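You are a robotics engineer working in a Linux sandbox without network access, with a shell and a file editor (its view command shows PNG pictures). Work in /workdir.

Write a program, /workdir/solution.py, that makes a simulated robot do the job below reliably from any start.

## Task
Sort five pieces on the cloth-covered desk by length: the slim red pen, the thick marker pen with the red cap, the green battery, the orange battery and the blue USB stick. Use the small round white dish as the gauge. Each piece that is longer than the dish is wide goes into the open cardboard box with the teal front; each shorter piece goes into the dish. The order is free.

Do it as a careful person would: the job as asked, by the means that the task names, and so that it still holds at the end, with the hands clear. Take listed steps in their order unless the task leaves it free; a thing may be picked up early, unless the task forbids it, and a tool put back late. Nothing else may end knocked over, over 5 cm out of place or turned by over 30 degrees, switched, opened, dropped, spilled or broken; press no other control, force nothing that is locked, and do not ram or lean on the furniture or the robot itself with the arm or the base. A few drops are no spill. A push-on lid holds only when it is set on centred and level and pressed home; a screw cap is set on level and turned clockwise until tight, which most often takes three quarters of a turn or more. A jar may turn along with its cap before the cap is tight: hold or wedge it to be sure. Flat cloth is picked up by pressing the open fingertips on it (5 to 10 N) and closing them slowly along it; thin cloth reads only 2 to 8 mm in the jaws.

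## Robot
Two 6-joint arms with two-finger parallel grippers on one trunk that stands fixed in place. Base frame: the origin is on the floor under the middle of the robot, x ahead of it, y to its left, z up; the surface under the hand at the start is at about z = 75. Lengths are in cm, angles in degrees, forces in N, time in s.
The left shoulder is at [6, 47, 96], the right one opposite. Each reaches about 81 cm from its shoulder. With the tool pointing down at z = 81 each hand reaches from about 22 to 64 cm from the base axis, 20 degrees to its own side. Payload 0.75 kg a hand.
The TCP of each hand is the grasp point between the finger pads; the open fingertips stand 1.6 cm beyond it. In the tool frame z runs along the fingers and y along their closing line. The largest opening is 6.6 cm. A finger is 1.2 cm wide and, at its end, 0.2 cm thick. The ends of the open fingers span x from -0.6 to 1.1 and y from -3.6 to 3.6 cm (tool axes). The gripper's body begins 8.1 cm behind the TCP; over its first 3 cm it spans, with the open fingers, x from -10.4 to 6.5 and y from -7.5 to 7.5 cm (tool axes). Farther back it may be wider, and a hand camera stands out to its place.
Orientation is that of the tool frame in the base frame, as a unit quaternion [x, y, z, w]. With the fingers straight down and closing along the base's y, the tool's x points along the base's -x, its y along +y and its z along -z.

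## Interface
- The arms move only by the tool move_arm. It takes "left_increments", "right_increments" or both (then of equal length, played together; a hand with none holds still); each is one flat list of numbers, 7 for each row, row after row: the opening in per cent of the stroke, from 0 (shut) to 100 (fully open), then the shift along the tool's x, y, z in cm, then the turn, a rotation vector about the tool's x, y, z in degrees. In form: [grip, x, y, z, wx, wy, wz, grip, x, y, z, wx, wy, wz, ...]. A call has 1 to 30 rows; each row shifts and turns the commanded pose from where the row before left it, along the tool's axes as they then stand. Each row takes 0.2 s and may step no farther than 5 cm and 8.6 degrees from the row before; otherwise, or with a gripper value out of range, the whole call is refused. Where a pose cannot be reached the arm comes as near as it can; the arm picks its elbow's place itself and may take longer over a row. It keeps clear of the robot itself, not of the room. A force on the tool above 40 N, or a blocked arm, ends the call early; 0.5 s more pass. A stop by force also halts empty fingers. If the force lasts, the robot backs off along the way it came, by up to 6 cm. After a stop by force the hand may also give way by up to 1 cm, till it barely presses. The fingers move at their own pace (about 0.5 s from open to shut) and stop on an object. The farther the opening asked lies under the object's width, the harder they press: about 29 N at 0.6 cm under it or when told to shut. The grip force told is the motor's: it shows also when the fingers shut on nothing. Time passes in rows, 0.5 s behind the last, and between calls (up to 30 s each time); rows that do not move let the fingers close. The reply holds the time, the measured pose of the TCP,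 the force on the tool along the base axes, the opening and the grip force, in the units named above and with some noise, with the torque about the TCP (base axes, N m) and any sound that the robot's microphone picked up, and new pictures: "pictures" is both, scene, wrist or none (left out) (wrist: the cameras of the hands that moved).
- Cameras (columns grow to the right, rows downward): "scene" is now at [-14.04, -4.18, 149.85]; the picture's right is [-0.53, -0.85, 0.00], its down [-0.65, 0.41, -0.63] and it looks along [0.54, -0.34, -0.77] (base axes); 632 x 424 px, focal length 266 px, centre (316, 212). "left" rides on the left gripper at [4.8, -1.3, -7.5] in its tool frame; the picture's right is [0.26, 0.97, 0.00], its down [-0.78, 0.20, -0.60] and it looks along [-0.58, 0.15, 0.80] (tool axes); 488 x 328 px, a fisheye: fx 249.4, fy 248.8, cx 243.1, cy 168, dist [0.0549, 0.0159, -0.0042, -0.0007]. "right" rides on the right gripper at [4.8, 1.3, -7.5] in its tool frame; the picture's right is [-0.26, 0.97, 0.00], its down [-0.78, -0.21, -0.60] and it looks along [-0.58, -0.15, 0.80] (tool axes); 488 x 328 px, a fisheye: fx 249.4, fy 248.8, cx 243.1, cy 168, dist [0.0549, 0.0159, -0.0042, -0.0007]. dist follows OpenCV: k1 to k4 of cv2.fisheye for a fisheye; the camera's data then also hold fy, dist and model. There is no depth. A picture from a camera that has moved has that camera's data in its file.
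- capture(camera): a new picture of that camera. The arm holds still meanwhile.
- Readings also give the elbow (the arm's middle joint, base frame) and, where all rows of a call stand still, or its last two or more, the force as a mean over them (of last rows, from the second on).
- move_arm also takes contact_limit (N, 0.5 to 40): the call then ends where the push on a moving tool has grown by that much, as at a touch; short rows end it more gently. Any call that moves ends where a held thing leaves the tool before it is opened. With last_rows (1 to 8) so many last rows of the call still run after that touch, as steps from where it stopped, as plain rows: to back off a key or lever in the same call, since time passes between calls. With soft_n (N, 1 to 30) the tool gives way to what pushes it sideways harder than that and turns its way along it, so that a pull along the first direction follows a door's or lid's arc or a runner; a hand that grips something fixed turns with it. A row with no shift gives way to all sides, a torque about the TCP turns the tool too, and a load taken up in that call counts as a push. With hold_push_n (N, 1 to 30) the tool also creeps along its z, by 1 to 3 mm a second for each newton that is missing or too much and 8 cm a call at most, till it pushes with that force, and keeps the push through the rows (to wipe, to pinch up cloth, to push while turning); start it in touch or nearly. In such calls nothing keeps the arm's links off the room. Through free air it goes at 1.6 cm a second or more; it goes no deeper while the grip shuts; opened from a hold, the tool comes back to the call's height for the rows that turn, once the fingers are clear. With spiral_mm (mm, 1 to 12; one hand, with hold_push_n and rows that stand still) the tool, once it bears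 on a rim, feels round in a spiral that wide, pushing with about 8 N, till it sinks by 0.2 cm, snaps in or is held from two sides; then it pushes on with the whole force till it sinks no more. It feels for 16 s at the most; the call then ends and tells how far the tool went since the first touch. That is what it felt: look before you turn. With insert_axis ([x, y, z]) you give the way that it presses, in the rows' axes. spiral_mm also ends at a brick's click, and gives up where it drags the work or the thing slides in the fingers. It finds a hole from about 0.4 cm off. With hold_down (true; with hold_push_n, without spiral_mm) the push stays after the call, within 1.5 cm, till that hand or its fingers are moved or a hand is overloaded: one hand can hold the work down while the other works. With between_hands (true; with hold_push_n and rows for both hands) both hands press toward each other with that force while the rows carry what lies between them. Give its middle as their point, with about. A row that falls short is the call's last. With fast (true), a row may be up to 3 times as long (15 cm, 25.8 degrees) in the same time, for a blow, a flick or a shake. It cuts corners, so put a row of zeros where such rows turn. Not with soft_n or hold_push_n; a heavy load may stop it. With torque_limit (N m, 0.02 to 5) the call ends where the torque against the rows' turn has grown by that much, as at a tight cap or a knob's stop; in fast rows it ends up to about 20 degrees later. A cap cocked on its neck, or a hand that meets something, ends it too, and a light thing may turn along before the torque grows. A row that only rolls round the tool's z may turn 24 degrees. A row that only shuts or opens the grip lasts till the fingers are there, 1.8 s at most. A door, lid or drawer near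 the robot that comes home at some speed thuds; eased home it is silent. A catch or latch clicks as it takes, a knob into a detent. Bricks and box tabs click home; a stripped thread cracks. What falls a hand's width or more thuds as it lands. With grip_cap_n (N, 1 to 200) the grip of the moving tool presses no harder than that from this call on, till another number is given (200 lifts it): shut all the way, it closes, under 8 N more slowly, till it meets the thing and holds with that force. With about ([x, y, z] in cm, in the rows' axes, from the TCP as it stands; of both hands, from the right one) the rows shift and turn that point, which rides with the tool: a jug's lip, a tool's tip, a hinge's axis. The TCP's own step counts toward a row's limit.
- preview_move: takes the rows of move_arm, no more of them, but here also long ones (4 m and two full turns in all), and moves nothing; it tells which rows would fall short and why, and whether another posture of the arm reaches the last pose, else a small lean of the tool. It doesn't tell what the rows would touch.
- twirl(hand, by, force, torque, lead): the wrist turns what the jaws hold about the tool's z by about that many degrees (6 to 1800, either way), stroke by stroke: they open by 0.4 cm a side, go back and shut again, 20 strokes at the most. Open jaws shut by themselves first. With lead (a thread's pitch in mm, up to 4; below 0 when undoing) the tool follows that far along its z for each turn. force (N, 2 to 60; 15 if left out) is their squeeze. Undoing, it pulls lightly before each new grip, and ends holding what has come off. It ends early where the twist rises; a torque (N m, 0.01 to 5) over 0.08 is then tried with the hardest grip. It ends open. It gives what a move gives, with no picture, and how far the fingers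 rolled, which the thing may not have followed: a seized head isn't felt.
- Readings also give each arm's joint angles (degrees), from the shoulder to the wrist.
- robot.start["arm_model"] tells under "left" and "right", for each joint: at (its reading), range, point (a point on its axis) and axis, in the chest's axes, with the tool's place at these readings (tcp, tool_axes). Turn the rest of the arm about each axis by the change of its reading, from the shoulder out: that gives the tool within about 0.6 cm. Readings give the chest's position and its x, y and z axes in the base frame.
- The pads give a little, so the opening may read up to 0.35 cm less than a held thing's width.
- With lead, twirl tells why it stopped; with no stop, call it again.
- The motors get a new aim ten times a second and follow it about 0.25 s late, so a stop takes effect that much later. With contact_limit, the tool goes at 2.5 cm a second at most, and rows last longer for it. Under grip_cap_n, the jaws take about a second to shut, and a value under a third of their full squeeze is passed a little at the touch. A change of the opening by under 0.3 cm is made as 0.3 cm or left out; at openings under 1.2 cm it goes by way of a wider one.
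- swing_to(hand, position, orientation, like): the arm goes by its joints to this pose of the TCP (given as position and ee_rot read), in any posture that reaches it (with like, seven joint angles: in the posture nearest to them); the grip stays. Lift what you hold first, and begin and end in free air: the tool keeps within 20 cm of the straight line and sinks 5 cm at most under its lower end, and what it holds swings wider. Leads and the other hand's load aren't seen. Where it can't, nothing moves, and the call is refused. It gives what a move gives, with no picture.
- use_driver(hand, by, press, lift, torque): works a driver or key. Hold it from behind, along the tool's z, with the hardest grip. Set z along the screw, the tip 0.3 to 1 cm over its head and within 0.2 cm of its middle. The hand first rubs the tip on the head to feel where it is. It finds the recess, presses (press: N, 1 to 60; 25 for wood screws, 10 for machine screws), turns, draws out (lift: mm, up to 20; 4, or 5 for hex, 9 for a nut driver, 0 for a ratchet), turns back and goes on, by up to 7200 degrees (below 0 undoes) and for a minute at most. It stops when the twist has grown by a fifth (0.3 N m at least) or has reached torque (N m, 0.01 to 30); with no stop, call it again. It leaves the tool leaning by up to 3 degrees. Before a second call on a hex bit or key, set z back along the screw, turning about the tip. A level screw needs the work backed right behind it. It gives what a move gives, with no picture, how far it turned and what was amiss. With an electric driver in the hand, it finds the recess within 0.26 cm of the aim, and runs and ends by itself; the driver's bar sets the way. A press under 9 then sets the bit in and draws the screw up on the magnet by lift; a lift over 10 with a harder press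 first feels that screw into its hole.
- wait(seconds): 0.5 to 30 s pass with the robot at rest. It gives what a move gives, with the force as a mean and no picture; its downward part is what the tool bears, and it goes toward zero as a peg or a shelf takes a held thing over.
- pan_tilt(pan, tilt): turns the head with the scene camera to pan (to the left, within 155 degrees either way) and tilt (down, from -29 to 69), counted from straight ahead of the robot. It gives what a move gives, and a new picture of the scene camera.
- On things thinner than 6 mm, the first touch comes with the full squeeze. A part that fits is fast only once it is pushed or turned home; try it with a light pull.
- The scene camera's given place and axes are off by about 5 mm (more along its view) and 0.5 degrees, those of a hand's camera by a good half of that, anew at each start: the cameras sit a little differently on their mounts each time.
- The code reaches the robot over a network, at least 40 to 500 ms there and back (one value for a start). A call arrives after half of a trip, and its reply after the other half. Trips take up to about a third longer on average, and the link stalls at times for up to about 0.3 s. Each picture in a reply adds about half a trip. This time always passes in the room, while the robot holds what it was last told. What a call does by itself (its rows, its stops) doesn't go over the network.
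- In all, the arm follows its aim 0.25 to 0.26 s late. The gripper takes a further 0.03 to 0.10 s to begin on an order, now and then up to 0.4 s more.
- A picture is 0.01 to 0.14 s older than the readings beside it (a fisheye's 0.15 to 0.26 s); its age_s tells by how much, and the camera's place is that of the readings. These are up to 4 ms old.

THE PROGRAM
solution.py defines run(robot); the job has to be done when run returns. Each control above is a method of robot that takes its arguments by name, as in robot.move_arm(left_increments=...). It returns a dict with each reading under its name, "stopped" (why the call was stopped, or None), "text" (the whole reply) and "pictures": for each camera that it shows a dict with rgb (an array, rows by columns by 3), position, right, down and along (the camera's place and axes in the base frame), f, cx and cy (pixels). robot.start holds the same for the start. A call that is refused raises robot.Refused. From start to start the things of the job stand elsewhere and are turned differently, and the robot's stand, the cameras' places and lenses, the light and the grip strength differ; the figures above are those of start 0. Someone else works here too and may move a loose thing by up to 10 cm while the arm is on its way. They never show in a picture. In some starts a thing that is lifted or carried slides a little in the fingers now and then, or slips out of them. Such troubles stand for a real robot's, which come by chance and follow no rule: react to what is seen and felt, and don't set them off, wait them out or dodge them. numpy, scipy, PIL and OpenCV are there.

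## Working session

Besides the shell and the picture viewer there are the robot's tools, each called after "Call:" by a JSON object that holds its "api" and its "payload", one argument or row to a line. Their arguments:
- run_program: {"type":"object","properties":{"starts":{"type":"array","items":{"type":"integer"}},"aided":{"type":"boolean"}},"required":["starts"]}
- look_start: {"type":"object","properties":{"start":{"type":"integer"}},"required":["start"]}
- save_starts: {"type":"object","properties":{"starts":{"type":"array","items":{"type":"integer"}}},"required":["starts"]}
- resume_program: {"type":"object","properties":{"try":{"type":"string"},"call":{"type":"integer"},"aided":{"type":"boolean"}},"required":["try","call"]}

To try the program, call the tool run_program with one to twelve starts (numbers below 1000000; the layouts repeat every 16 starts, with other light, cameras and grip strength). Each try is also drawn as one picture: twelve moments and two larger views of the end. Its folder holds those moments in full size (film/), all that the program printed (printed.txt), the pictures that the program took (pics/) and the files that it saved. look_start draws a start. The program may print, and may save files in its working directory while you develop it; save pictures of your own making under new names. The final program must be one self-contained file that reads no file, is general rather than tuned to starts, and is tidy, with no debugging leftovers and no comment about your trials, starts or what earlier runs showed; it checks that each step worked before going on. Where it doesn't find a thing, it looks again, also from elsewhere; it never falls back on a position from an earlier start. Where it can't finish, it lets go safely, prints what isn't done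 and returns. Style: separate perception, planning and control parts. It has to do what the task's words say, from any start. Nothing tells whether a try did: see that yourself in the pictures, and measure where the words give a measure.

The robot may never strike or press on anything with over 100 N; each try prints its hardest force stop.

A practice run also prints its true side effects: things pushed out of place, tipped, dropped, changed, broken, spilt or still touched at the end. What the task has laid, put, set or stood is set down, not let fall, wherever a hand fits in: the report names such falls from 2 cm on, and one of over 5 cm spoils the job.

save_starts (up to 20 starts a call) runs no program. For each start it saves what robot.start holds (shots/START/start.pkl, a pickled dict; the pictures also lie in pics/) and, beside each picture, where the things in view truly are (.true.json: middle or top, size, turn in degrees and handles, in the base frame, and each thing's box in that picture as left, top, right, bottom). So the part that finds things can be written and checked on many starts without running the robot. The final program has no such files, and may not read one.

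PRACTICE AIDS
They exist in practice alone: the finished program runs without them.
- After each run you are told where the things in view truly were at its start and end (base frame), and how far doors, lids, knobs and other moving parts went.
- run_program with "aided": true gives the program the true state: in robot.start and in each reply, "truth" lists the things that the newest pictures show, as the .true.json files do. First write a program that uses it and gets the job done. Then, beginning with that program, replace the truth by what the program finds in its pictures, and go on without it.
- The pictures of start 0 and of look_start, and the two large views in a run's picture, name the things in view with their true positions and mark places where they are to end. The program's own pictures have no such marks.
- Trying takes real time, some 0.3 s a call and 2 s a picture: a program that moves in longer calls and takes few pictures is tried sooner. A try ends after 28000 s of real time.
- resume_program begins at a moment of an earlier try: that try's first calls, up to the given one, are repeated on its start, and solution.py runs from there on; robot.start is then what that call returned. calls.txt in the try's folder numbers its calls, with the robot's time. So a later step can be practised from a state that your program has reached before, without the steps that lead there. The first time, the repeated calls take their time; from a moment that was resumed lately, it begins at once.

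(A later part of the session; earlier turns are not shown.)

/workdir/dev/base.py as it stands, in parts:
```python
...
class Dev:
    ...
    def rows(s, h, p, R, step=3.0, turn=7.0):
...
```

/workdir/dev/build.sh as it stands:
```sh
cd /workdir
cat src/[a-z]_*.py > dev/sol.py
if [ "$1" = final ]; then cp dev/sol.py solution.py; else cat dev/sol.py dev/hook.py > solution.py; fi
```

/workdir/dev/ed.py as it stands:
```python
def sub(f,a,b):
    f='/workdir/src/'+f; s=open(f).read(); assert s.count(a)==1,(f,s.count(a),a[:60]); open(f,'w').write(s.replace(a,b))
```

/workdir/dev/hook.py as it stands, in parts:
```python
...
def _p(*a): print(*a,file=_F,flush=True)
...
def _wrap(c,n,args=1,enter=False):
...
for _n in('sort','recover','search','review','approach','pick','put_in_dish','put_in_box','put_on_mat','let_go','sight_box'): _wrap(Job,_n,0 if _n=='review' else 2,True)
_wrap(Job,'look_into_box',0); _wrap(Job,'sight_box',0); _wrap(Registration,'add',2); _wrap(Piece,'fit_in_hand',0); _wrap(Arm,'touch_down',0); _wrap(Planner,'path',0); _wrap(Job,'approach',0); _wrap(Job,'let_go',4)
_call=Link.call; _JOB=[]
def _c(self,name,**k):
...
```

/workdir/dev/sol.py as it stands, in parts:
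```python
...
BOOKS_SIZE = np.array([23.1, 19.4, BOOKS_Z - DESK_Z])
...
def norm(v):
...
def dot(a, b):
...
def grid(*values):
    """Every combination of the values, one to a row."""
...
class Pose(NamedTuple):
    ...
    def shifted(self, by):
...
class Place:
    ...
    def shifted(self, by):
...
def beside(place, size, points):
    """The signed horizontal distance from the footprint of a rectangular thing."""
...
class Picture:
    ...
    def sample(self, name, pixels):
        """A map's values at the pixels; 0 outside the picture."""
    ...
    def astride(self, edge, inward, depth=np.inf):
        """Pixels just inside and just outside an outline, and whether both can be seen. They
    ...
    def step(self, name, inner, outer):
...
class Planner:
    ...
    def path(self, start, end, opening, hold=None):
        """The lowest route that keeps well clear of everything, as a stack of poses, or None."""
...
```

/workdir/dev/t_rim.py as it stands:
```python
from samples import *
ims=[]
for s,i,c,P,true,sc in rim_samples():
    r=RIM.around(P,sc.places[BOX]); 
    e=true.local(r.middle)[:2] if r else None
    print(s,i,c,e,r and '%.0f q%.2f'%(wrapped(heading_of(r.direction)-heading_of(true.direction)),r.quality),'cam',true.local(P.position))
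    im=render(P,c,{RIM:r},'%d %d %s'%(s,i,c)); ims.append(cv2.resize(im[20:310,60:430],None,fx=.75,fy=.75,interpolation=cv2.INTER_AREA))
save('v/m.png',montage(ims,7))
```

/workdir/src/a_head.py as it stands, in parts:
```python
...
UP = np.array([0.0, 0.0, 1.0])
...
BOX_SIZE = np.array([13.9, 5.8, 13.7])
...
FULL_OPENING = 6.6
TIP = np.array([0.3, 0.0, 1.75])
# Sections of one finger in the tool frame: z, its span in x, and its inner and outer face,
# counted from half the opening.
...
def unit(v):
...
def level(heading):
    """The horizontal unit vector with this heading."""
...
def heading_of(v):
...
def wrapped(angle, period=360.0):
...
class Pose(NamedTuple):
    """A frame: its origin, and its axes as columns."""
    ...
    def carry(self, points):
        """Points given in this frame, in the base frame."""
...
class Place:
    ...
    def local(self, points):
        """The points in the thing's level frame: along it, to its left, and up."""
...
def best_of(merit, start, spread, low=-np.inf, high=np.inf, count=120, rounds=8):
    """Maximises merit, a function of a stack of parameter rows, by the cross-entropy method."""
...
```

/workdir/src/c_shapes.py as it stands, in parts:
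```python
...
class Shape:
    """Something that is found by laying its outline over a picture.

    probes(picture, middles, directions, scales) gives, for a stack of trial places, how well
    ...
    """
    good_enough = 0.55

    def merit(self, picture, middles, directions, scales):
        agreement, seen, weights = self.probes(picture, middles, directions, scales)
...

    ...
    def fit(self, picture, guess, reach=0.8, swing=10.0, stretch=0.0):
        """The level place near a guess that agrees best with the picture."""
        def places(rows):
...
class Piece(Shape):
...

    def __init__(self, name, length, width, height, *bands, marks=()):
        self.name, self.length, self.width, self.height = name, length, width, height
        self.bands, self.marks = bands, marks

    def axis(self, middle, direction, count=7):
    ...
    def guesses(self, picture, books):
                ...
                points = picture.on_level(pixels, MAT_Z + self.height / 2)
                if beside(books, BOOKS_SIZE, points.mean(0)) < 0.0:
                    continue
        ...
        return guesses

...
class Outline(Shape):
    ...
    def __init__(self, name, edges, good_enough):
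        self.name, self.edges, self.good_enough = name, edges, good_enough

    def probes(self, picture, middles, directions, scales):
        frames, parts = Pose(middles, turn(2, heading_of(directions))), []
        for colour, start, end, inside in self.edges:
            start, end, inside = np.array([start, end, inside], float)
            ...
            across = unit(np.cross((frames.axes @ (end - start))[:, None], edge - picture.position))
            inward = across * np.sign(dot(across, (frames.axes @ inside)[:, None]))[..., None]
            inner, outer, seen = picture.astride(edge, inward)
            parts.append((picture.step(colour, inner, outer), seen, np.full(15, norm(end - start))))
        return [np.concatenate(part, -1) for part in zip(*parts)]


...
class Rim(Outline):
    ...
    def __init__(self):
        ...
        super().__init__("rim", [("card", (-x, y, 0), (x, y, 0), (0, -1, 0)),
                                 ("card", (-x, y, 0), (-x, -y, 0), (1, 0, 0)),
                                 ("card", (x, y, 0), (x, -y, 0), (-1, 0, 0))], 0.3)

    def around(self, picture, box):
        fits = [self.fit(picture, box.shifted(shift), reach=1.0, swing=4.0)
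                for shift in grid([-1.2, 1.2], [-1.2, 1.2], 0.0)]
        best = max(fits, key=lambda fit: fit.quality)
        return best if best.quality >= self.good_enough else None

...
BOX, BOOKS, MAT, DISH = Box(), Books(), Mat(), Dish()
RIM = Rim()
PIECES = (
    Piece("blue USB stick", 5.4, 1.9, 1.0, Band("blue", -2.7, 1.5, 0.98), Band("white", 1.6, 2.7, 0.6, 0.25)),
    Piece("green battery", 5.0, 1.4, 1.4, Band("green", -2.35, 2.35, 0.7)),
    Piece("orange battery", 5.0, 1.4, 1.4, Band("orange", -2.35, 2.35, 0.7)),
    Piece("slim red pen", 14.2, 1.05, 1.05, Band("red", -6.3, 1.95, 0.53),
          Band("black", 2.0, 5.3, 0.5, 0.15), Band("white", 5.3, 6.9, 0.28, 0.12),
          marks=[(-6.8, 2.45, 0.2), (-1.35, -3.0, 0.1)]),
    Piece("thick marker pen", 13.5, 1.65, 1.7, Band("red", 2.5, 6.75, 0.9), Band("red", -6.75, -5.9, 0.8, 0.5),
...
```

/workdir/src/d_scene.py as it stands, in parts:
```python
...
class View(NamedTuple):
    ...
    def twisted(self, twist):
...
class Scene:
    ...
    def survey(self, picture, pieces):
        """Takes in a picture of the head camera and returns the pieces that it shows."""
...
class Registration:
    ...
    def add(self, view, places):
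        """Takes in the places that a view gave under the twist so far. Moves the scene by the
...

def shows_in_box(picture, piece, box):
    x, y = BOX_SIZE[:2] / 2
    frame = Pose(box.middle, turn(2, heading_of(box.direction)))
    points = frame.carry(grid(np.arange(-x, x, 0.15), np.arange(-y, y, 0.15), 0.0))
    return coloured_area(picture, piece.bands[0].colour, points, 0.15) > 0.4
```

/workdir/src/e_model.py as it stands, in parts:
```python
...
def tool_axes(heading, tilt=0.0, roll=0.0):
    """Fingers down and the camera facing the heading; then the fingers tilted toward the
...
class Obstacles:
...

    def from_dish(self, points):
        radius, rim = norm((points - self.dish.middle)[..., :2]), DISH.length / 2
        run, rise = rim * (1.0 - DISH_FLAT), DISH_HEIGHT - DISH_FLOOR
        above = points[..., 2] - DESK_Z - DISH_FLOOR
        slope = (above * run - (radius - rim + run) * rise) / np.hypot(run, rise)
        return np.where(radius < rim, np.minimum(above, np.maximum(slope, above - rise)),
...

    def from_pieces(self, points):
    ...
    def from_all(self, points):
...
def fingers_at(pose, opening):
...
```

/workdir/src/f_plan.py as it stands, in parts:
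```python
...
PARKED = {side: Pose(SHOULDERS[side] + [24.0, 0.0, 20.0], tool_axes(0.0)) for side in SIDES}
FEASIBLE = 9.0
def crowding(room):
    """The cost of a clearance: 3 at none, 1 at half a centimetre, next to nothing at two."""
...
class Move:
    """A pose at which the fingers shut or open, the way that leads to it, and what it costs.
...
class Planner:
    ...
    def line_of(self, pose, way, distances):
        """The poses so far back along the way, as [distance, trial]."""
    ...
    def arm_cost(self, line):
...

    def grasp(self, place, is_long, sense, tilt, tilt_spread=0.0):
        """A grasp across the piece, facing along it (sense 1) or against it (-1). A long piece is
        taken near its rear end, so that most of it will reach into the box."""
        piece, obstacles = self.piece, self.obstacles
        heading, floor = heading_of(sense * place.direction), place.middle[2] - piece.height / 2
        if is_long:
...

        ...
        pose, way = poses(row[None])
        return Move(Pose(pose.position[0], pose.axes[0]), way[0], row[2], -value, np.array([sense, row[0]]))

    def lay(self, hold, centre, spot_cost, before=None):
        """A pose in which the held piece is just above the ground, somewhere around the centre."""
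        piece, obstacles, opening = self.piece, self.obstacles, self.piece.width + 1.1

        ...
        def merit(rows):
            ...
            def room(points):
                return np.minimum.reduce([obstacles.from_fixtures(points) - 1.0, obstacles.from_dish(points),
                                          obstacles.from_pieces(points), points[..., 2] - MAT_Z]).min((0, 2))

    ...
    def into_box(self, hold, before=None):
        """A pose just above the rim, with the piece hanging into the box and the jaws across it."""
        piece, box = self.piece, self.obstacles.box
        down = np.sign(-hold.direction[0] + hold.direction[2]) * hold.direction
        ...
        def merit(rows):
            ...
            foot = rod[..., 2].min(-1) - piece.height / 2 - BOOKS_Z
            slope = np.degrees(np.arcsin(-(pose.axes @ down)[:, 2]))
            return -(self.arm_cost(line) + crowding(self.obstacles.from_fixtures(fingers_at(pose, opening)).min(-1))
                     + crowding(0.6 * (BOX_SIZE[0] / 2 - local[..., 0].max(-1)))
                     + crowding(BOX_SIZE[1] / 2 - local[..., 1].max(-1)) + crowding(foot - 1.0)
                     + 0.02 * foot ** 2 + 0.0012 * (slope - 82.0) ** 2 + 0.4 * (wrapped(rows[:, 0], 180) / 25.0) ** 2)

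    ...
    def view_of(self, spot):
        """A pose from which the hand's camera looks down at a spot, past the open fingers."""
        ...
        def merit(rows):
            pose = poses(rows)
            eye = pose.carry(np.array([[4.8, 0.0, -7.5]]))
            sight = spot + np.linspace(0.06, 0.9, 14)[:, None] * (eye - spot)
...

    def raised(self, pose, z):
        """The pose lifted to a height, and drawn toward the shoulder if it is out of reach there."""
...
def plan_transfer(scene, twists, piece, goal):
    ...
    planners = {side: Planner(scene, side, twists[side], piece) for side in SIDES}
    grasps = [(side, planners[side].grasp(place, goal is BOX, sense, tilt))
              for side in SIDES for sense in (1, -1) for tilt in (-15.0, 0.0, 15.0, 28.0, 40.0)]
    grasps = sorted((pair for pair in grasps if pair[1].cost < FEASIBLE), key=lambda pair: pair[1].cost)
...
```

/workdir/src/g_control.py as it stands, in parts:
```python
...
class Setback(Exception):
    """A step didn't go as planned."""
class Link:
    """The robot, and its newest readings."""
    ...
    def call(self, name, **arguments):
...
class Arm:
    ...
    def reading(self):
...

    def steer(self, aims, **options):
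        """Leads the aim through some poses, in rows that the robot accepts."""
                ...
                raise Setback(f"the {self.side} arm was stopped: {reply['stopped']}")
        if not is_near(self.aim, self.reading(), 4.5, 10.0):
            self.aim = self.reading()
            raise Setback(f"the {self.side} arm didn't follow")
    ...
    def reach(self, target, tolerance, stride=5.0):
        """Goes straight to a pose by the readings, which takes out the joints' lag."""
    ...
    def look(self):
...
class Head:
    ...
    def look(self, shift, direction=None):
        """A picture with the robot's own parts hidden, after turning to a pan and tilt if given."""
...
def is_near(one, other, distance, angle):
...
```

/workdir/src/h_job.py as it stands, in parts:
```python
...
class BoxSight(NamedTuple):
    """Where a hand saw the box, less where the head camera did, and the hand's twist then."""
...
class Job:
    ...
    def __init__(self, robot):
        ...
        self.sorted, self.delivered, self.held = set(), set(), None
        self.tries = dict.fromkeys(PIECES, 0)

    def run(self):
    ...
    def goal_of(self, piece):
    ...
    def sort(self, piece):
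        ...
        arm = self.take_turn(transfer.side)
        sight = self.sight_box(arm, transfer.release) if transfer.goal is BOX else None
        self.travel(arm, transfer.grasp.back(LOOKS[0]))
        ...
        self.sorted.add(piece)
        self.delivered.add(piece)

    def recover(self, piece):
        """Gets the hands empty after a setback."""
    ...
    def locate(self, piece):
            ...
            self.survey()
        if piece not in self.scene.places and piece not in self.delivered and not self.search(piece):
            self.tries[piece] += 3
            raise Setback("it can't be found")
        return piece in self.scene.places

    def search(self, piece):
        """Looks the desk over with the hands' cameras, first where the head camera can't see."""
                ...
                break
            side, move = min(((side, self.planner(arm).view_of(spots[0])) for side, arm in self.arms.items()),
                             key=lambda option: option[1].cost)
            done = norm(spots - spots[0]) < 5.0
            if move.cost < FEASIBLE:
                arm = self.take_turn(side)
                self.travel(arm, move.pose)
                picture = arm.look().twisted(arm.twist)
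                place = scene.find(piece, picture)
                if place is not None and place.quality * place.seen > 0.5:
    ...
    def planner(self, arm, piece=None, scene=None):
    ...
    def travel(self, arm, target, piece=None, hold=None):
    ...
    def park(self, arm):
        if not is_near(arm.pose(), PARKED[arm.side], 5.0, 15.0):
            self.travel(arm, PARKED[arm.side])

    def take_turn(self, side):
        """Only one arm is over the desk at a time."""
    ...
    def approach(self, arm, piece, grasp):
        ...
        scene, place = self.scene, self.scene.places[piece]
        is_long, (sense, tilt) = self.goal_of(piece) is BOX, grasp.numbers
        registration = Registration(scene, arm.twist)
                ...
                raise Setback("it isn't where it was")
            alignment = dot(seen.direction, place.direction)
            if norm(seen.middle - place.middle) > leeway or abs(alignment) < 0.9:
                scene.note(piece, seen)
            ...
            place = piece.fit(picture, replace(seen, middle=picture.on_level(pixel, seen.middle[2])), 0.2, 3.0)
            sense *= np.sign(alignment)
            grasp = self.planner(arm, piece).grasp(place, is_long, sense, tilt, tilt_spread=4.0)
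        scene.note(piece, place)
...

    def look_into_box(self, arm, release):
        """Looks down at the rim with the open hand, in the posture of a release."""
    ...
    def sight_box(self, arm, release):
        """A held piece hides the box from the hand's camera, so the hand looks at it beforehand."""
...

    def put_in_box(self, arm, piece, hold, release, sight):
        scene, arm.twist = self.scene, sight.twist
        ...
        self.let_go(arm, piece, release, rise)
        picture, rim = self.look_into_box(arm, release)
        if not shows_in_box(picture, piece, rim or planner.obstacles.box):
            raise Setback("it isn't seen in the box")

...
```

View /workdir/v/m.png

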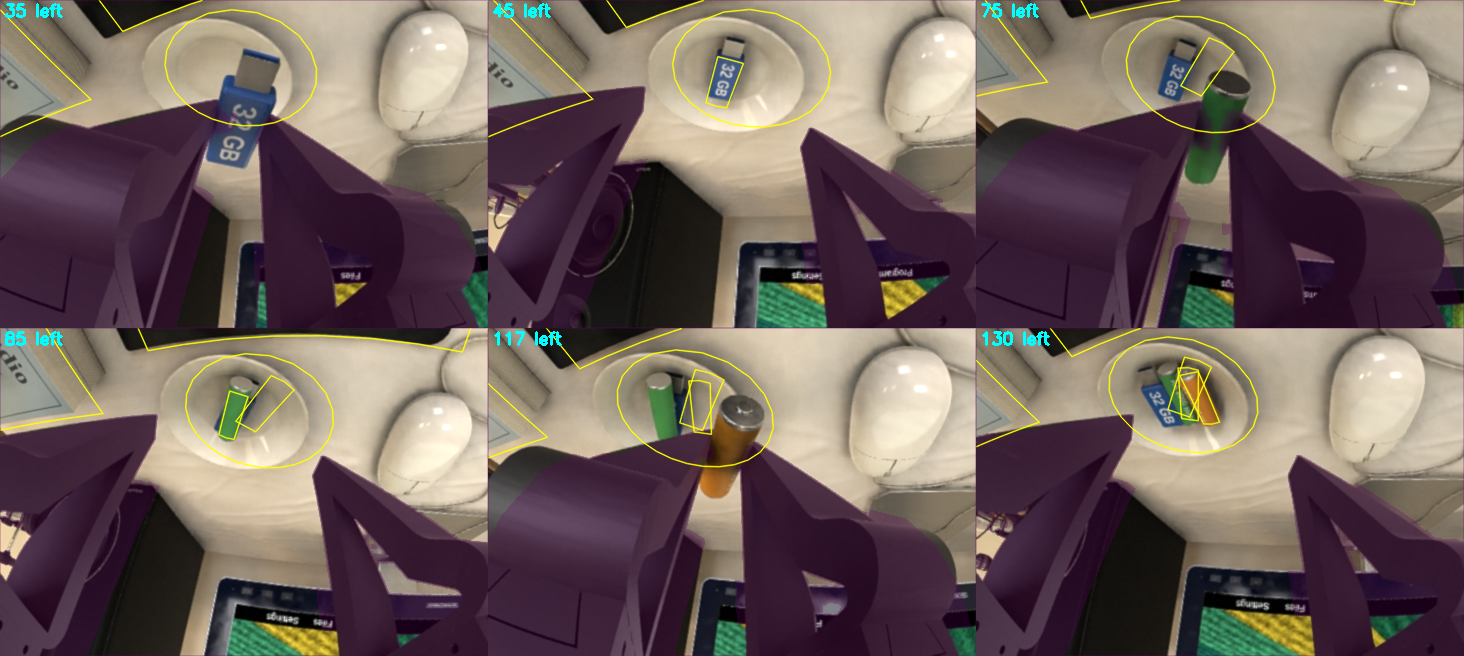

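```bash
cd /workdir; python - <<'E'
import sys; sys.path.insert(0,'dev')
from ed import sub
sub('c_shapes.py','''    def __init__(self, name, length, width, height, *bands, marks=()):
        self.name, self.length, self.width, self.height = name, length, width, height
        self.bands, self.marks = bands, marks
''','''    def __init__(self, name, length, width, height, *bands, marks=(), good_enough=0.55):
        self.name, self.length, self.width, self.height = name, length, width, height
        self.bands, self.marks, self.good_enough = bands, marks, good_enough
''')
sub('c_shapes.py','(-1.35, -3.0, 0.1)]),','(-1.35, -3.0, 0.1)], good_enough=0.62),')
sub('c_shapes.py','''                if beside(books, BOOKS_SIZE, points.mean(0)) < 0.0:''','''                if beside(books, BOOKS_SIZE, points.mean(0)) < 1.3:''')
sub('c_shapes.py','''    good_enough = 0.55

''','''
''')
sub('c_shapes.py','''            inward = across * np.sign(dot(across, (frames.axes @ inside)[:, None]))[..., None]
            inner, outer, seen = picture.astride(edge, inward)
            parts.append((picture.step(colour, inner, outer), seen, np.full(15, norm(end - start))))
''','''            inside = (frames.axes @ inside)[:, None]
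            inner, outer, seen = picture.astride(edge, across * np.sign(dot(across, inside))[..., None])
            agreement = self.contrast(picture, colour, inner, outer, dot(inside, edge - picture.position) > 0.0)
            parts.append((agreement, seen, np.full(15, norm(end - start))))
''')
sub('c_shapes.py','''        self.name, self.edges, self.good_enough = name, edges, good_enough
''','''        self.name, self.edges, self.good_enough = name, edges, good_enough

    def contrast(self, picture, colour, inner, outer, from_outside):
        return picture.step(colour, inner, outer)
''')
sub('c_shapes.py','''                                 ("card", (-x, y, 0), (-x, -y, 0), (1, 0, 0)),
                                 ("card", (x, y, 0), (x, -y, 0), (-1, 0, 0))], 0.3)

    def around(self, picture, box):
        fits = [self.fit(picture, box.shifted(shift), reach=1.0, swing=4.0)
                for shift in grid([-1.2, 1.2], [-1.2, 1.2], 0.0)]
        best = max(fits, key=lambda fit: fit.quality)
''','''                                 ("shade", (-x, y, 0), (-x, -y, 0), (1, 0, 0)),
                                 ("shade", (x, y, 0), (x, -y, 0), (-1, 0, 0))], 0.45)

    def contrast(self, picture, colour, inner, outer, from_outside):
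        """The end walls are brown on both faces: there, the shade of the inside tells."""
        lining = picture.step("card", inner, outer)
        if colour == "card":
            return lining
        shade = np.tanh(picture.step("light", outer, inner) / 0.3)
        return np.where(from_outside, shade * picture.sample("card", outer), np.maximum(lining, np.abs(shade)))

    def around(self, picture, box):
        fits = [self.fit(picture, box.shifted(shift), reach=0.8, swing=4.0)
                for shift in grid([-1.2, 1.2], [-1.5, 0.0, 1.5], 0.0)]
        best = max(fits, key=lambda fit: fit.quality - 0.01 * norm(fit.middle - box.middle) ** 2)
''')
E
sh dev/build.sh; python dev/t_rim.py | awk '{printf "%s | ", $0; if (NR%2==0) print ""}'
```

```text
102 117 right [-0.19 -0.74] 2 q0.84 cam [-10.19   1.01  16.36] | 102 155 right [-0.12 -0.77] 0 q0.89 cam [-13.05   0.3   15.08] | 
102 160 right [-0.15 -0.78] 1 q0.86 cam [-9.72  1.17 16.26] | 102 198 right [-0.17 -0.65] 2 q0.83 cam [-9.72 -0.33 15.59] | 
104 122 right [ 0.4  -0.03] -1 q0.88 cam [-9.79  1.57 15.65] | 104 160 right [ 0.37 -0.07] -1 q0.86 cam [-10.44   1.32  15.76] | 
104 164 right [0.42 0.02] -2 q0.89 cam [-9.59  1.67 15.78] | 104 203 right [ 0.36 -0.06] -0 q0.87 cam [-10.02   0.67  15.72] | 
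104 286 right [ 0.43 -0.12] -0 q0.89 cam [-9.91  2.   16.73] | 111 174 right [ 0.75 -1.43] -0 q0.74 cam [-10.16   1.56  17.04] | 
111 213 right [ 1.96 -1.18] 1 q0.78 cam [-9.5  -0.35 15.92] | 111 223 right [ 0.76 -1.46] -0 q0.75 cam [-9.88  2.03 16.98] | 
111 259 right [ 1.9 -1.2] 1 q0.72 cam [-9.62 -0.12 15.82] | 96 148 right [-0.25 -0.98] 4 q0.85 cam [-10.06   1.58  15.99] | 
96 186 right [-0.36 -0.9 ] 3 q0.84 cam [-10.57   0.11  16.29] | 96 190 right [-0.28 -0.96] 3 q0.85 cam [-10.     1.37  15.89] | 
96 228 right [-0.43 -1.05] 2 q0.84 cam [-8.95  0.26 15.79] | 105 134 left [-0.02  0.86] 4 q0.55 cam [13.93  4.26 15.57] | 
105 177 left [0.16 1.  ] 1 q0.56 cam [15.08  4.47 16.03] | 105 222 right [-0.11  1.11] 2 q0.74 cam [-10.02   2.39  16.6 ] | 
105 256 right [1.38 1.5 ] 3 q0.80 cam [-9.81  2.28 16.16] | 105 302 right [0.8  1.37] 3 q0.72 cam [-8.31  3.01 16.34] | 
105 309 right [1.18 1.37] 3 q0.78 cam [-9.59  1.91 16.55] | 109 142 left [0.32 0.36] 0 q0.64 cam [13.31  4.47 15.46] | 
109 189 left [0.23 0.1 ] 2 q0.57 cam [15.59  3.8  15.52] | 109 195 right [-0.01  0.54] 3 q0.85 cam [-11.08   2.1   16.53] | 
109 243 right [-0.06  0.46] 3 q0.81 cam [-9.9   1.86 16.21] | 118 134 right [ 0.28 -0.85] 2 q0.83 cam [-10.8    0.95  15.49] | 
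118 143 right [-0.09 -1.  ] 2 q0.90 cam [-11.1    1.19  16.28] | 118 184 right [-0.17 -1.07] 2 q0.96 cam [-14.78   0.89  15.26] | 
118 230 right [-0.08 -0.99] 1 q0.86 cam [-10.43   1.3   15.94] | 118 273 right [-0.24 -0.97] 0 q0.81 cam [-9.11  0.79 16.22] | 
120 129 right [ 0.7  -0.29] -2 q0.87 cam [-9.76  1.29 15.85] | 120 171 right [ 0.7 -0.2] -1 q0.84 cam [-9.42  1.13 15.92] | 
120 174 right [ 0.7  -0.22] -2 q0.83 cam [-9.46  1.44 16.24] | 120 215 right [ 0.77 -0.25] -1 q0.86 cam [-9.31  0.48 15.89] | 
97 151 left [-0.41 -0.73] -1 q0.70 cam [10.57  2.71 16.99] | 97 168 left [-0.63 -0.72] 0 q0.70 cam [10.78  2.67 16.67] | 
97 186 left [-0.66 -0.88] -1 q0.70 cam [10.88  2.66 16.76] | 97 204 right [-0.11  0.38] -0 q0.85 cam [-9.69  2.33 16.98] | 
97 249 right [0.   0.37] -1 q0.86 cam [-9.87  1.03 15.54] | 97 253 left [-0.74 -0.89] -2 q0.70 cam [10.58  2.58 16.86] | 
97 270 left [-0.64 -0.94] 1 q0.66 cam [12.37  2.61 16.57] | 97 288 left [-0.65 -0.93] -3 q0.68 cam [10.46  2.31 16.84] | 
97 306 left [-0.74 -0.97] -0 q0.68 cam [10.72  2.43 16.72] | 97 324 left [-0.82 -1.02] -1 q0.67 cam [10.73  2.44 16.68] | 
97 342 left [-0.74 -0.98] -1 q0.68 cam [10.62  2.31 16.65] | 99 130 left [-0.88  1.22] -0 q0.55 cam [11.44  2.56 16.02] | 
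99 173 left [-0.71  1.39] -3 q0.57 cam [12.86  2.55 16.27] | 99 177 right [ 0.14 -2.25] -1 q0.80 cam [-10.84   2.09  17.1 ] | 
99 217 right [ 0.01 -1.88] -1 q0.75 cam [-10.39  -0.9   15.6 ] | 
```

View /workdir/v/m.png

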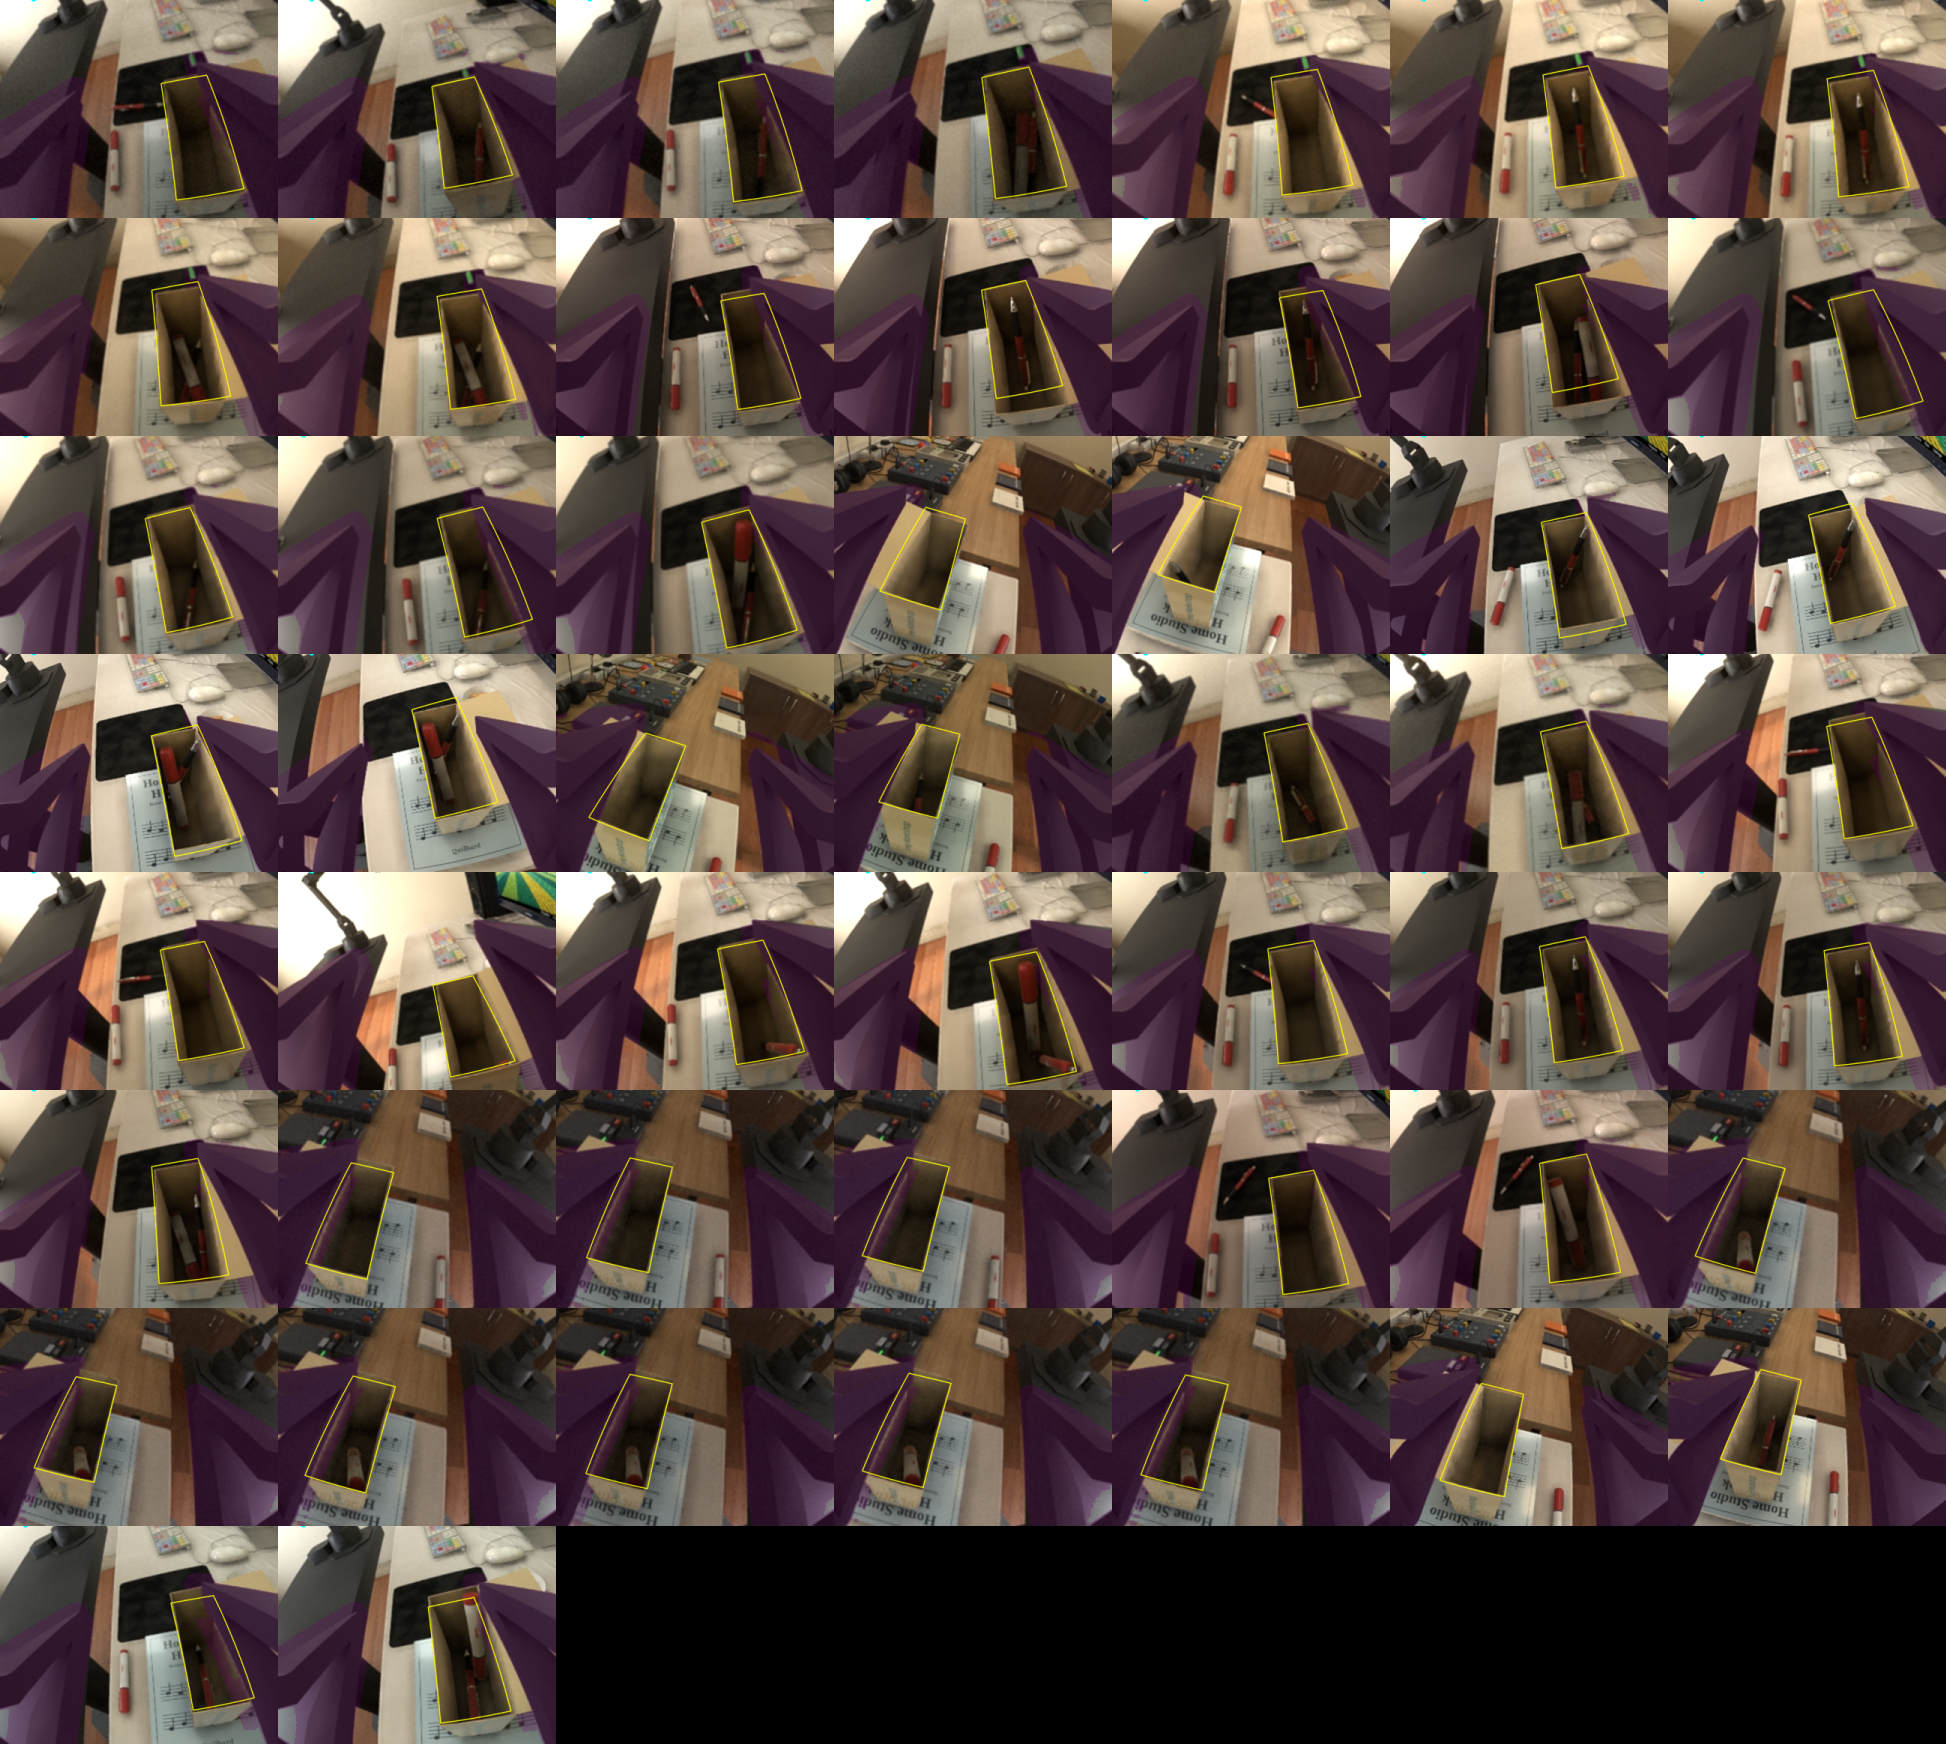

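```bash
cd /workdir; python - <<'E'
import sys; sys.path.insert(0,'dev')
from ed import sub
sub('c_shapes.py','(-1, 0, 0))], 0.45)','(-1, 0, 0))], 0.38)')
sub('a_head.py','''TIP = np.array([0.3, 0.0, 1.75])
''','''TIP, EYE = np.array([0.3, 0.0, 1.75]), np.array([4.8, 0.0, -7.5])
''')
sub('d_scene.py','''def shows_in_box(picture, piece, box):
''','''def area_in_box(picture, piece, box):
''')
sub('d_scene.py','points, 0.15) > 0.4','points, 0.15)')
# dish margin
sub('e_model.py','''    def from_dish(self, points):
''','''    def from_dish(self, points, doubt=0.0):
        """From the dish, with its inner slope taken to be nearer to the middle by doubt."""
''')
sub('e_model.py','(radius - rim + run) * rise','(radius + doubt - rim + run) * rise')
sub('f_plan.py','''obstacles.from_dish(points),
                                          obstacles.from_pieces(points), points''','''obstacles.from_dish(points, 0.9),
                                          obstacles.from_pieces(points) + 0.25, points''')
sub('f_plan.py','self.piece.width + 1.1','self.piece.width + 1.0')
# facing
sub('f_plan.py','''    def grasp(self, place, is_long, sense, tilt, tilt_spread=0.0):
        """A grasp across the piece, facing along it (sense 1) or against it (-1). A long piece is
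        taken near its rear end, so that most of it will reach into the box."""
        piece, obstacles = self.piece, self.obstacles
''','''    def grasp(self, place, is_long, facing, tilt, tilt_spread=0.0):
        """A grasp across the piece, looking along it toward the end that is nearer to the heading
        facing. A long piece is taken near its rear end, so that most of it will reach into the box."""
        piece, obstacles = self.piece, self.obstacles
        sense = np.copysign(1.0, dot(place.direction, level(facing)))
''')
sub('f_plan.py','np.array([sense, row[0]])','np.array([heading, row[0]])')
sub('f_plan.py','''planners[side].grasp(place, goal is BOX, sense, tilt))
              for side in SIDES for sense in (1, -1) for''','''planners[side].grasp(place, goal is BOX, heading_of(sense * place.direction), tilt))
              for side in SIDES for sense in (1, -1) for''')
sub('h_job.py','is_long, (sense, tilt) =','is_long, (facing, tilt) =')
sub('h_job.py','''            alignment = dot(seen.direction, place.direction)
            if norm(seen.middle - place.middle) > leeway or abs(alignment) < 0.9:''','''            if norm(seen.middle - place.middle) > leeway or abs(dot(seen.direction, place.direction)) < 0.9:''')
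sub('h_job.py','''            sense *= np.sign(alignment)
            grasp = self.planner(arm, piece).grasp(place, is_long, sense, tilt''','''            grasp = self.planner(arm, piece).grasp(place, is_long, facing, tilt''')
# release in box
sub('f_plan.py','''        """A pose just above the rim, with the piece hanging into the box and the jaws across it."""''','''        """A pose just above the rim, with the piece hanging into the box and the jaws across it.
        The piece slants, with its foot toward one end wall, so that it has room to lie down."""''')
sub('f_plan.py','''            slope = np.degrees(np.arcsin(-(pose.axes @ down)[:, 2]))
''','''            slant = pose.axes @ down
            slope, sense = np.degrees(np.arcsin(-slant[:, 2])), np.sign(slant @ box.direction)
            spare = BOX_SIZE[0] / 2 - (sense[:, None] * box.local(rod)[..., 0]).max(-1)
''')
sub('f_plan.py','''+ 0.0012 * (slope - 82.0) ** 2 + 0.4''','''+ 0.002 * (slope - 72.0) ** 2 + 0.04 * (spare - 2.8) ** 2
                     + 0.4''')
sub('f_plan.py','''pose.carry(np.array([[4.8, 0.0, -7.5]]))''','''pose.carry(EYE[None])''')
sub('f_plan.py','''    def raised(self, pose, z):''','''    def view_into_box(self, along):
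        """A pose from which the hand's camera sees the box's floor, from over a spot of its length."""
        box = self.obstacles.box

        def poses(rows):
            skew, tilt, ahead, height = rows.T
            axes = tool_axes(heading_of(box.direction) + skew, tilt)
            return Pose(box.middle + np.outer(ahead, box.direction) + np.outer(height, UP) - axes @ EYE, axes)

        def merit(rows):
            pose = poses(rows)
            room = self.obstacles.from_all(fingers_at(pose, FULL_OPENING)).min(-1)
            off = np.c_[wrapped(rows[:, 0], 180.0), rows[:, 1:] - [-40.0, along, 17.0]] / [20.0, 20.0, 2.5, 3.0]
            return -(self.arm_cost(self.line_of(pose, UP, [0.0])) + crowding(room - 3.0) + (off ** 2).sum(1))

        row, value = max((best_of(merit, [skew, -45.0, along, 17.0], [8.0, 12.0, 2.0, 1.0], count=48)
                          for skew in (0.0, 180.0)), key=lambda result: result[1])
        pose = poses(row[None])
        return Move(Pose(pose.position[0], pose.axes[0]), -UP, FULL_OPENING, -value, row)

    def raised(self, pose, z):''')
# steer
sub('g_control.py','''        if not is_near(self.aim, self.reading(), 4.5, 10.0):
            self.aim''','''        if not self.follows():
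            self.link.call("wait", seconds=1.5)
        if not self.follows():
            self.aim''')
sub('g_control.py','''    def steer(self, aims''','''    def follows(self):
        return is_near(self.aim, self.reading(), 4.5, 10.0)

    def steer(self, aims''')
# job
sub('h_job.py','''        self.tries = dict.fromkeys(PIECES, 0)
''','''        self.tries, self.area_in_box = dict.fromkeys(PIECES, 0), 0.0
''')
sub('h_job.py','''        if piece not in self.scene.places and piece not in self.delivered and not self.search(piece):
            self.tries[piece] += 3
            raise Setback("it can't be found")
        return piece in self.scene.places
''','''        if piece in self.scene.places or piece in self.delivered:
            return piece in self.scene.places
        if piece in self.scene.lengths and self.goal_of(piece) is BOX and self.box_shows(piece):
            self.delivered.add(piece)
            return False
        if not self.search(piece):
            self.tries[piece] += 3
            raise Setback("it can't be found")
        return True

    def look_from(self, view_of):
        """A picture by the hand for which view_of plans the better pose; None if neither gets there."""
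        move, arm = min(((view_of(self.planner(arm)), arm) for arm in self.arms.values()),
                        key=lambda option: option[0].cost + 1.5 * option[1].is_parked())
        if move.cost > FEASIBLE:
            return None
        self.travel(self.take_turn(arm.side), move.pose)
        return arm.look().twisted(arm.twist)

    def box_shows(self, piece):
        """Whether more of a piece's colour is seen in the box than when it was last looked into."""
        box = self.scene.places[BOX]
        for along in (0.0, -4.0, 4.0):
            picture = self.look_from(lambda planner: planner.view_into_box(along))
            area = 0.0 if picture is None else area_in_box(picture, piece, RIM.around(picture, box) or box)
            if area > self.area_in_box + 0.4:
                self.area_in_box = area
                return True
        return False
''')
sub('h_job.py','''            side, move = min(((side, self.planner(arm).view_of(spots[0])) for side, arm in self.arms.items()),
                             key=lambda option: option[1].cost)
            done = norm(spots - spots[0]) < 5.0
            if move.cost < FEASIBLE:
                arm = self.take_turn(side)
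                self.travel(arm, move.pose)
                picture = arm.look().twisted(arm.twist)
''','''            picture = self.look_from(lambda planner: planner.view_of(spots[0]))
            done = norm(spots - spots[0]) < 5.0
            if picture is not None:
''')
sub('h_job.py','''        if not is_near(arm.pose(), PARKED[arm.side], 5.0, 15.0):
''','''        if not arm.is_parked():
''')
sub('g_control.py','''    def follows(self):''','''    def is_parked(self):
        return is_near(self.pose(), PARKED[self.side], 5.0, 15.0)

    def follows(self):''')
s=open('src/h_job.py').read()
a=s.index('    def look_into_box('); b=s.index('    def put_in_box(')
s=s[:a]+'''    def sight_box(self, arm, piece, release):
        """A held piece hides the box from the hand's camera, so the open hand looks at the rim
        beforehand, in the posture of the release."""
        scene = self.scene
        front = level(heading_of(scene.places[BOX].direction) + 90.0)
        target = release.pose.shifted(6.0 * UP + 3.0 * front - 4.0 * unit(release.pose.axes[:, 2] * [1, 1, 0]))
        self.travel(arm, target)
        arm.reach(target, 1.0)
        picture = arm.look().twisted(arm.twist)
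        self.survey(leave_out=piece)
        rim = RIM.around(picture, scene.places[BOX])
        if rim is None or norm(rim.middle - scene.places[BOX].middle) > 4.0:
            raise Setback("the box's rim wasn't found under the hand")
        return BoxSight(rim.middle - scene.places[BOX].middle + scene.shift, arm.twist)

'''+s[b:]
open('src/h_job.py','w').write(s)
sub('h_job.py','self.sight_box(arm, transfer.release)','self.sight_box(arm, piece, transfer.release)')
sub('h_job.py','''        picture, rim = self.look_into_box(arm, release)
        if not shows_in_box(picture, piece, rim or planner.obstacles.box):
''','''        self.delivered.add(piece)
        if not self.box_shows(piece):
''')
s=open('dev/hook.py').read()
s=s.replace("_wrap(Job,'look_into_box',0);","_wrap(Rim,'around',0); _wrap(Job,'box_shows',1); _wrap(Planner,'view_into_box',1);")
s=s.replace("_call=Link.call;","""_aib=area_in_box
def area_in_box(*a):
    r=_aib(*a); _p('  ',len(_LOG),'area',r); return r
_call=Link.call;""")
open('dev/hook.py','w').write(s)
E
sh dev/build.sh; cat dev/t_plan.py; python dev/t_plan.py 9 13 1 6
```

```text
from t_find import *
def tscene(s):
    N=named(truth(s)); sc=Scene(); b=np.array(N['box']['centre'])
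    for sh in (BOX,DISH,*PIECES): sc.note(sh,tplace(N,sh),True)
    sc.note(BOOKS,Place(vectors(b[0]+.3,b[1]-.9,80),level(89.)),True); sc.note(MAT,Place(vectors(b[0]-4.4,b[1]+24.3,75.3),level(90.)),True)
    return sc
def f(a): return ' '.join('%.0f'%v if abs(v)>=10 else '%.1f'%v for v in a)
if __name__=='__main__':
  Z={s:np.zeros(3) for s in SIDES}
  for s in map(int,sys.argv[1:]):
    sc=tscene(s)
    for p in PIECES:
        t0=time.time(); goal=BOX if p.length>11 else DISH
        for attempt in range(2):
            T=plan_transfer(sc,Z,p,goal)
            if T is None: print(s,p.name,'NONE'); break
            pl=Planner(sc,T.side,Z[T.side],p); h=hold_of(sc.places[p],T.grasp.pose)
            a=pl.path(PARKED[T.side],T.grasp.back(LOOKS[0]),6.6); b=pl.path(T.grasp.back(LOOKS[0]),T.release.back(13.5 if T.goal is BOX else HOVER),p.width,h)
            roll=np.degrees(np.arcsin(T.grasp.pose.axes[2,1]))
            print(s,p.name[:6],T.side[0],T.goal.name,'g%.1f'%T.grasp.cost,f([*T.grasp.numbers,roll,T.grasp.opening]),'| r%.1f'%T.release.cost,f(T.release.numbers),'|',*[None if x is None else '%d/%.0f'%(len(x.position),x.position[:,2].max()) for x in(a,b)],'%.0fs'%(time.time()-t0))
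            if T.goal is BOX: sc.forget(p); break
            m=T.release.pose.carry(h.middle[None])[0]; m[2]=75.4+p.height/2; d=T.release.pose.axes@h.direction; d[2]=0
            sc.note(p,Place(m,unit(d)))
            if T.goal is DISH: break
9 blue U l dish g0.9 -90 28 -0.0 4.9 | r1.5 -25 37 -0.3 0.2 -0.1 1.2 | 20/115 24/89 1s
9 green  l dish g0.8 -90 28 0.2 4.4 | r1.7 -32 32 1.3 -0.8 0.3 1.5 | 20/115 20/89 1s
9 orange l dish g0.7 -110 28 2.2 4.4 | r2.1 -30 33 -2.7 0.3 1.4 1.6 | 23/115 20/89 1s
9 slim r l box g0.4 23 0.0 -0.0 4.0 | r1.3 14 -77 2.2 3.7 | 22/115 15/111 1s
9 thick  r box g0.5 73 0.0 -3.1 4.4 | r1.2 180 -71 -1.2 3.4 | 22/115 30/111 0s
13 blue U l dish g1.1 -90 28 -0.0 4.6 | r1.6 -24 38 -0.3 0.2 -0.1 1.1 | 20/115 25/89 1s
13 green  l dish g0.8 -90 28 0.2 4.4 | r1.7 -33 32 1.8 -0.8 0.2 1.5 | 20/115 20/89 1s
13 orange l dish g0.7 -41 28 0.0 4.4 | r2.1 -29 30 -2.8 -1.1 0.6 1.7 | 23/115 8/88 1s
13 slim r l box g0.4 -92 0.0 -0.1 4.0 | r1.3 14 -77 2.2 3.7 | 20/115 37/111 1s
13 thick  r box g0.7 84 0.0 -6.7 4.0 | r1.2 180 -71 -1.2 3.4 | 22/115 32/111 0s
1 blue U l dish g0.7 -90 0.0 -0.0 4.5 | r1.3 -62 13 4.2 0.4 -0.3 1.1 | 19/115 9/90 1s
1 green  l dish g0.4 -90 15 0.0 4.4 | r1.4 -45 16 3.6 -0.8 -1.0 1.4 | 18/115 15/90 1s
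1 orange l dish g0.4 -69 15 0.0 4.4 | r1.6 -63 16 2.3 0.8 1.0 1.5 | 21/115 7/89 1s
1 slim r l box g0.4 -124 0.0 0.0 4.0 | r1.0 -0.3 -71 1.2 3.5 | 19/115 43/111 1s
1 thick  r box g0.6 -89 0.0 -5.1 4.6 | r1.3 180 -71 -1.2 3.4 | 34/115 18/111 0s
6 blue U r dish g0.7 90 28 0.0 4.9 | r1.3 21 32 -1.6 0.2 0.0 1.1 | 26/115 27/94 1s
6 green  r dish g1.3 90 28 -7.2 4.1 | r1.5 31 28 -3.1 -0.9 0.1 1.3 | 29/116 18/89 1s
6 orange r dish g0.7 43 28 -1.1 4.4 | r2.0 27 28 -2.9 -1.2 -0.1 1.7 | 27/115 12/94 1s
6 slim r r box g0.4 -8.0 0.0 0.0 4.0 | r1.0 180 -71 -1.2 3.5 | 22/115 24/111 0s
6 thick  r box g0.4 -85 0.0 -0.2 4.7 | r1.3 180 -71 -1.2 3.4 | 31/115 16/111 1s
```

```bash
cd /workdir; python - <<'E'
import sys; sys.path.insert(0,'dev')
from ed import sub
sub('h_job.py','''        if piece in self.scene.places or piece in self.delivered:
            return piece in self.scene.places
        if piece in self.scene.lengths and self.goal_of(piece) is BOX and self.box_shows(piece):
            self.delivered.add(piece)
            return False
        if not self.search(piece):
            self.tries[piece] += 3
            raise Setback("it can't be found")
        return True
''','''        if piece in self.scene.places or piece in self.delivered or self.search(piece):
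            return piece in self.scene.places
        if not (piece in self.scene.lengths and self.goal_of(piece) is BOX and self.box_shows(piece)):
            self.tries[piece] += 3
            raise Setback("it can't be found")
        self.delivered.add(piece)
        return False
''')
E
sh dev/build.sh; python -c "import solution" ; rm -f trace.txt
```

```text
(no output)
```

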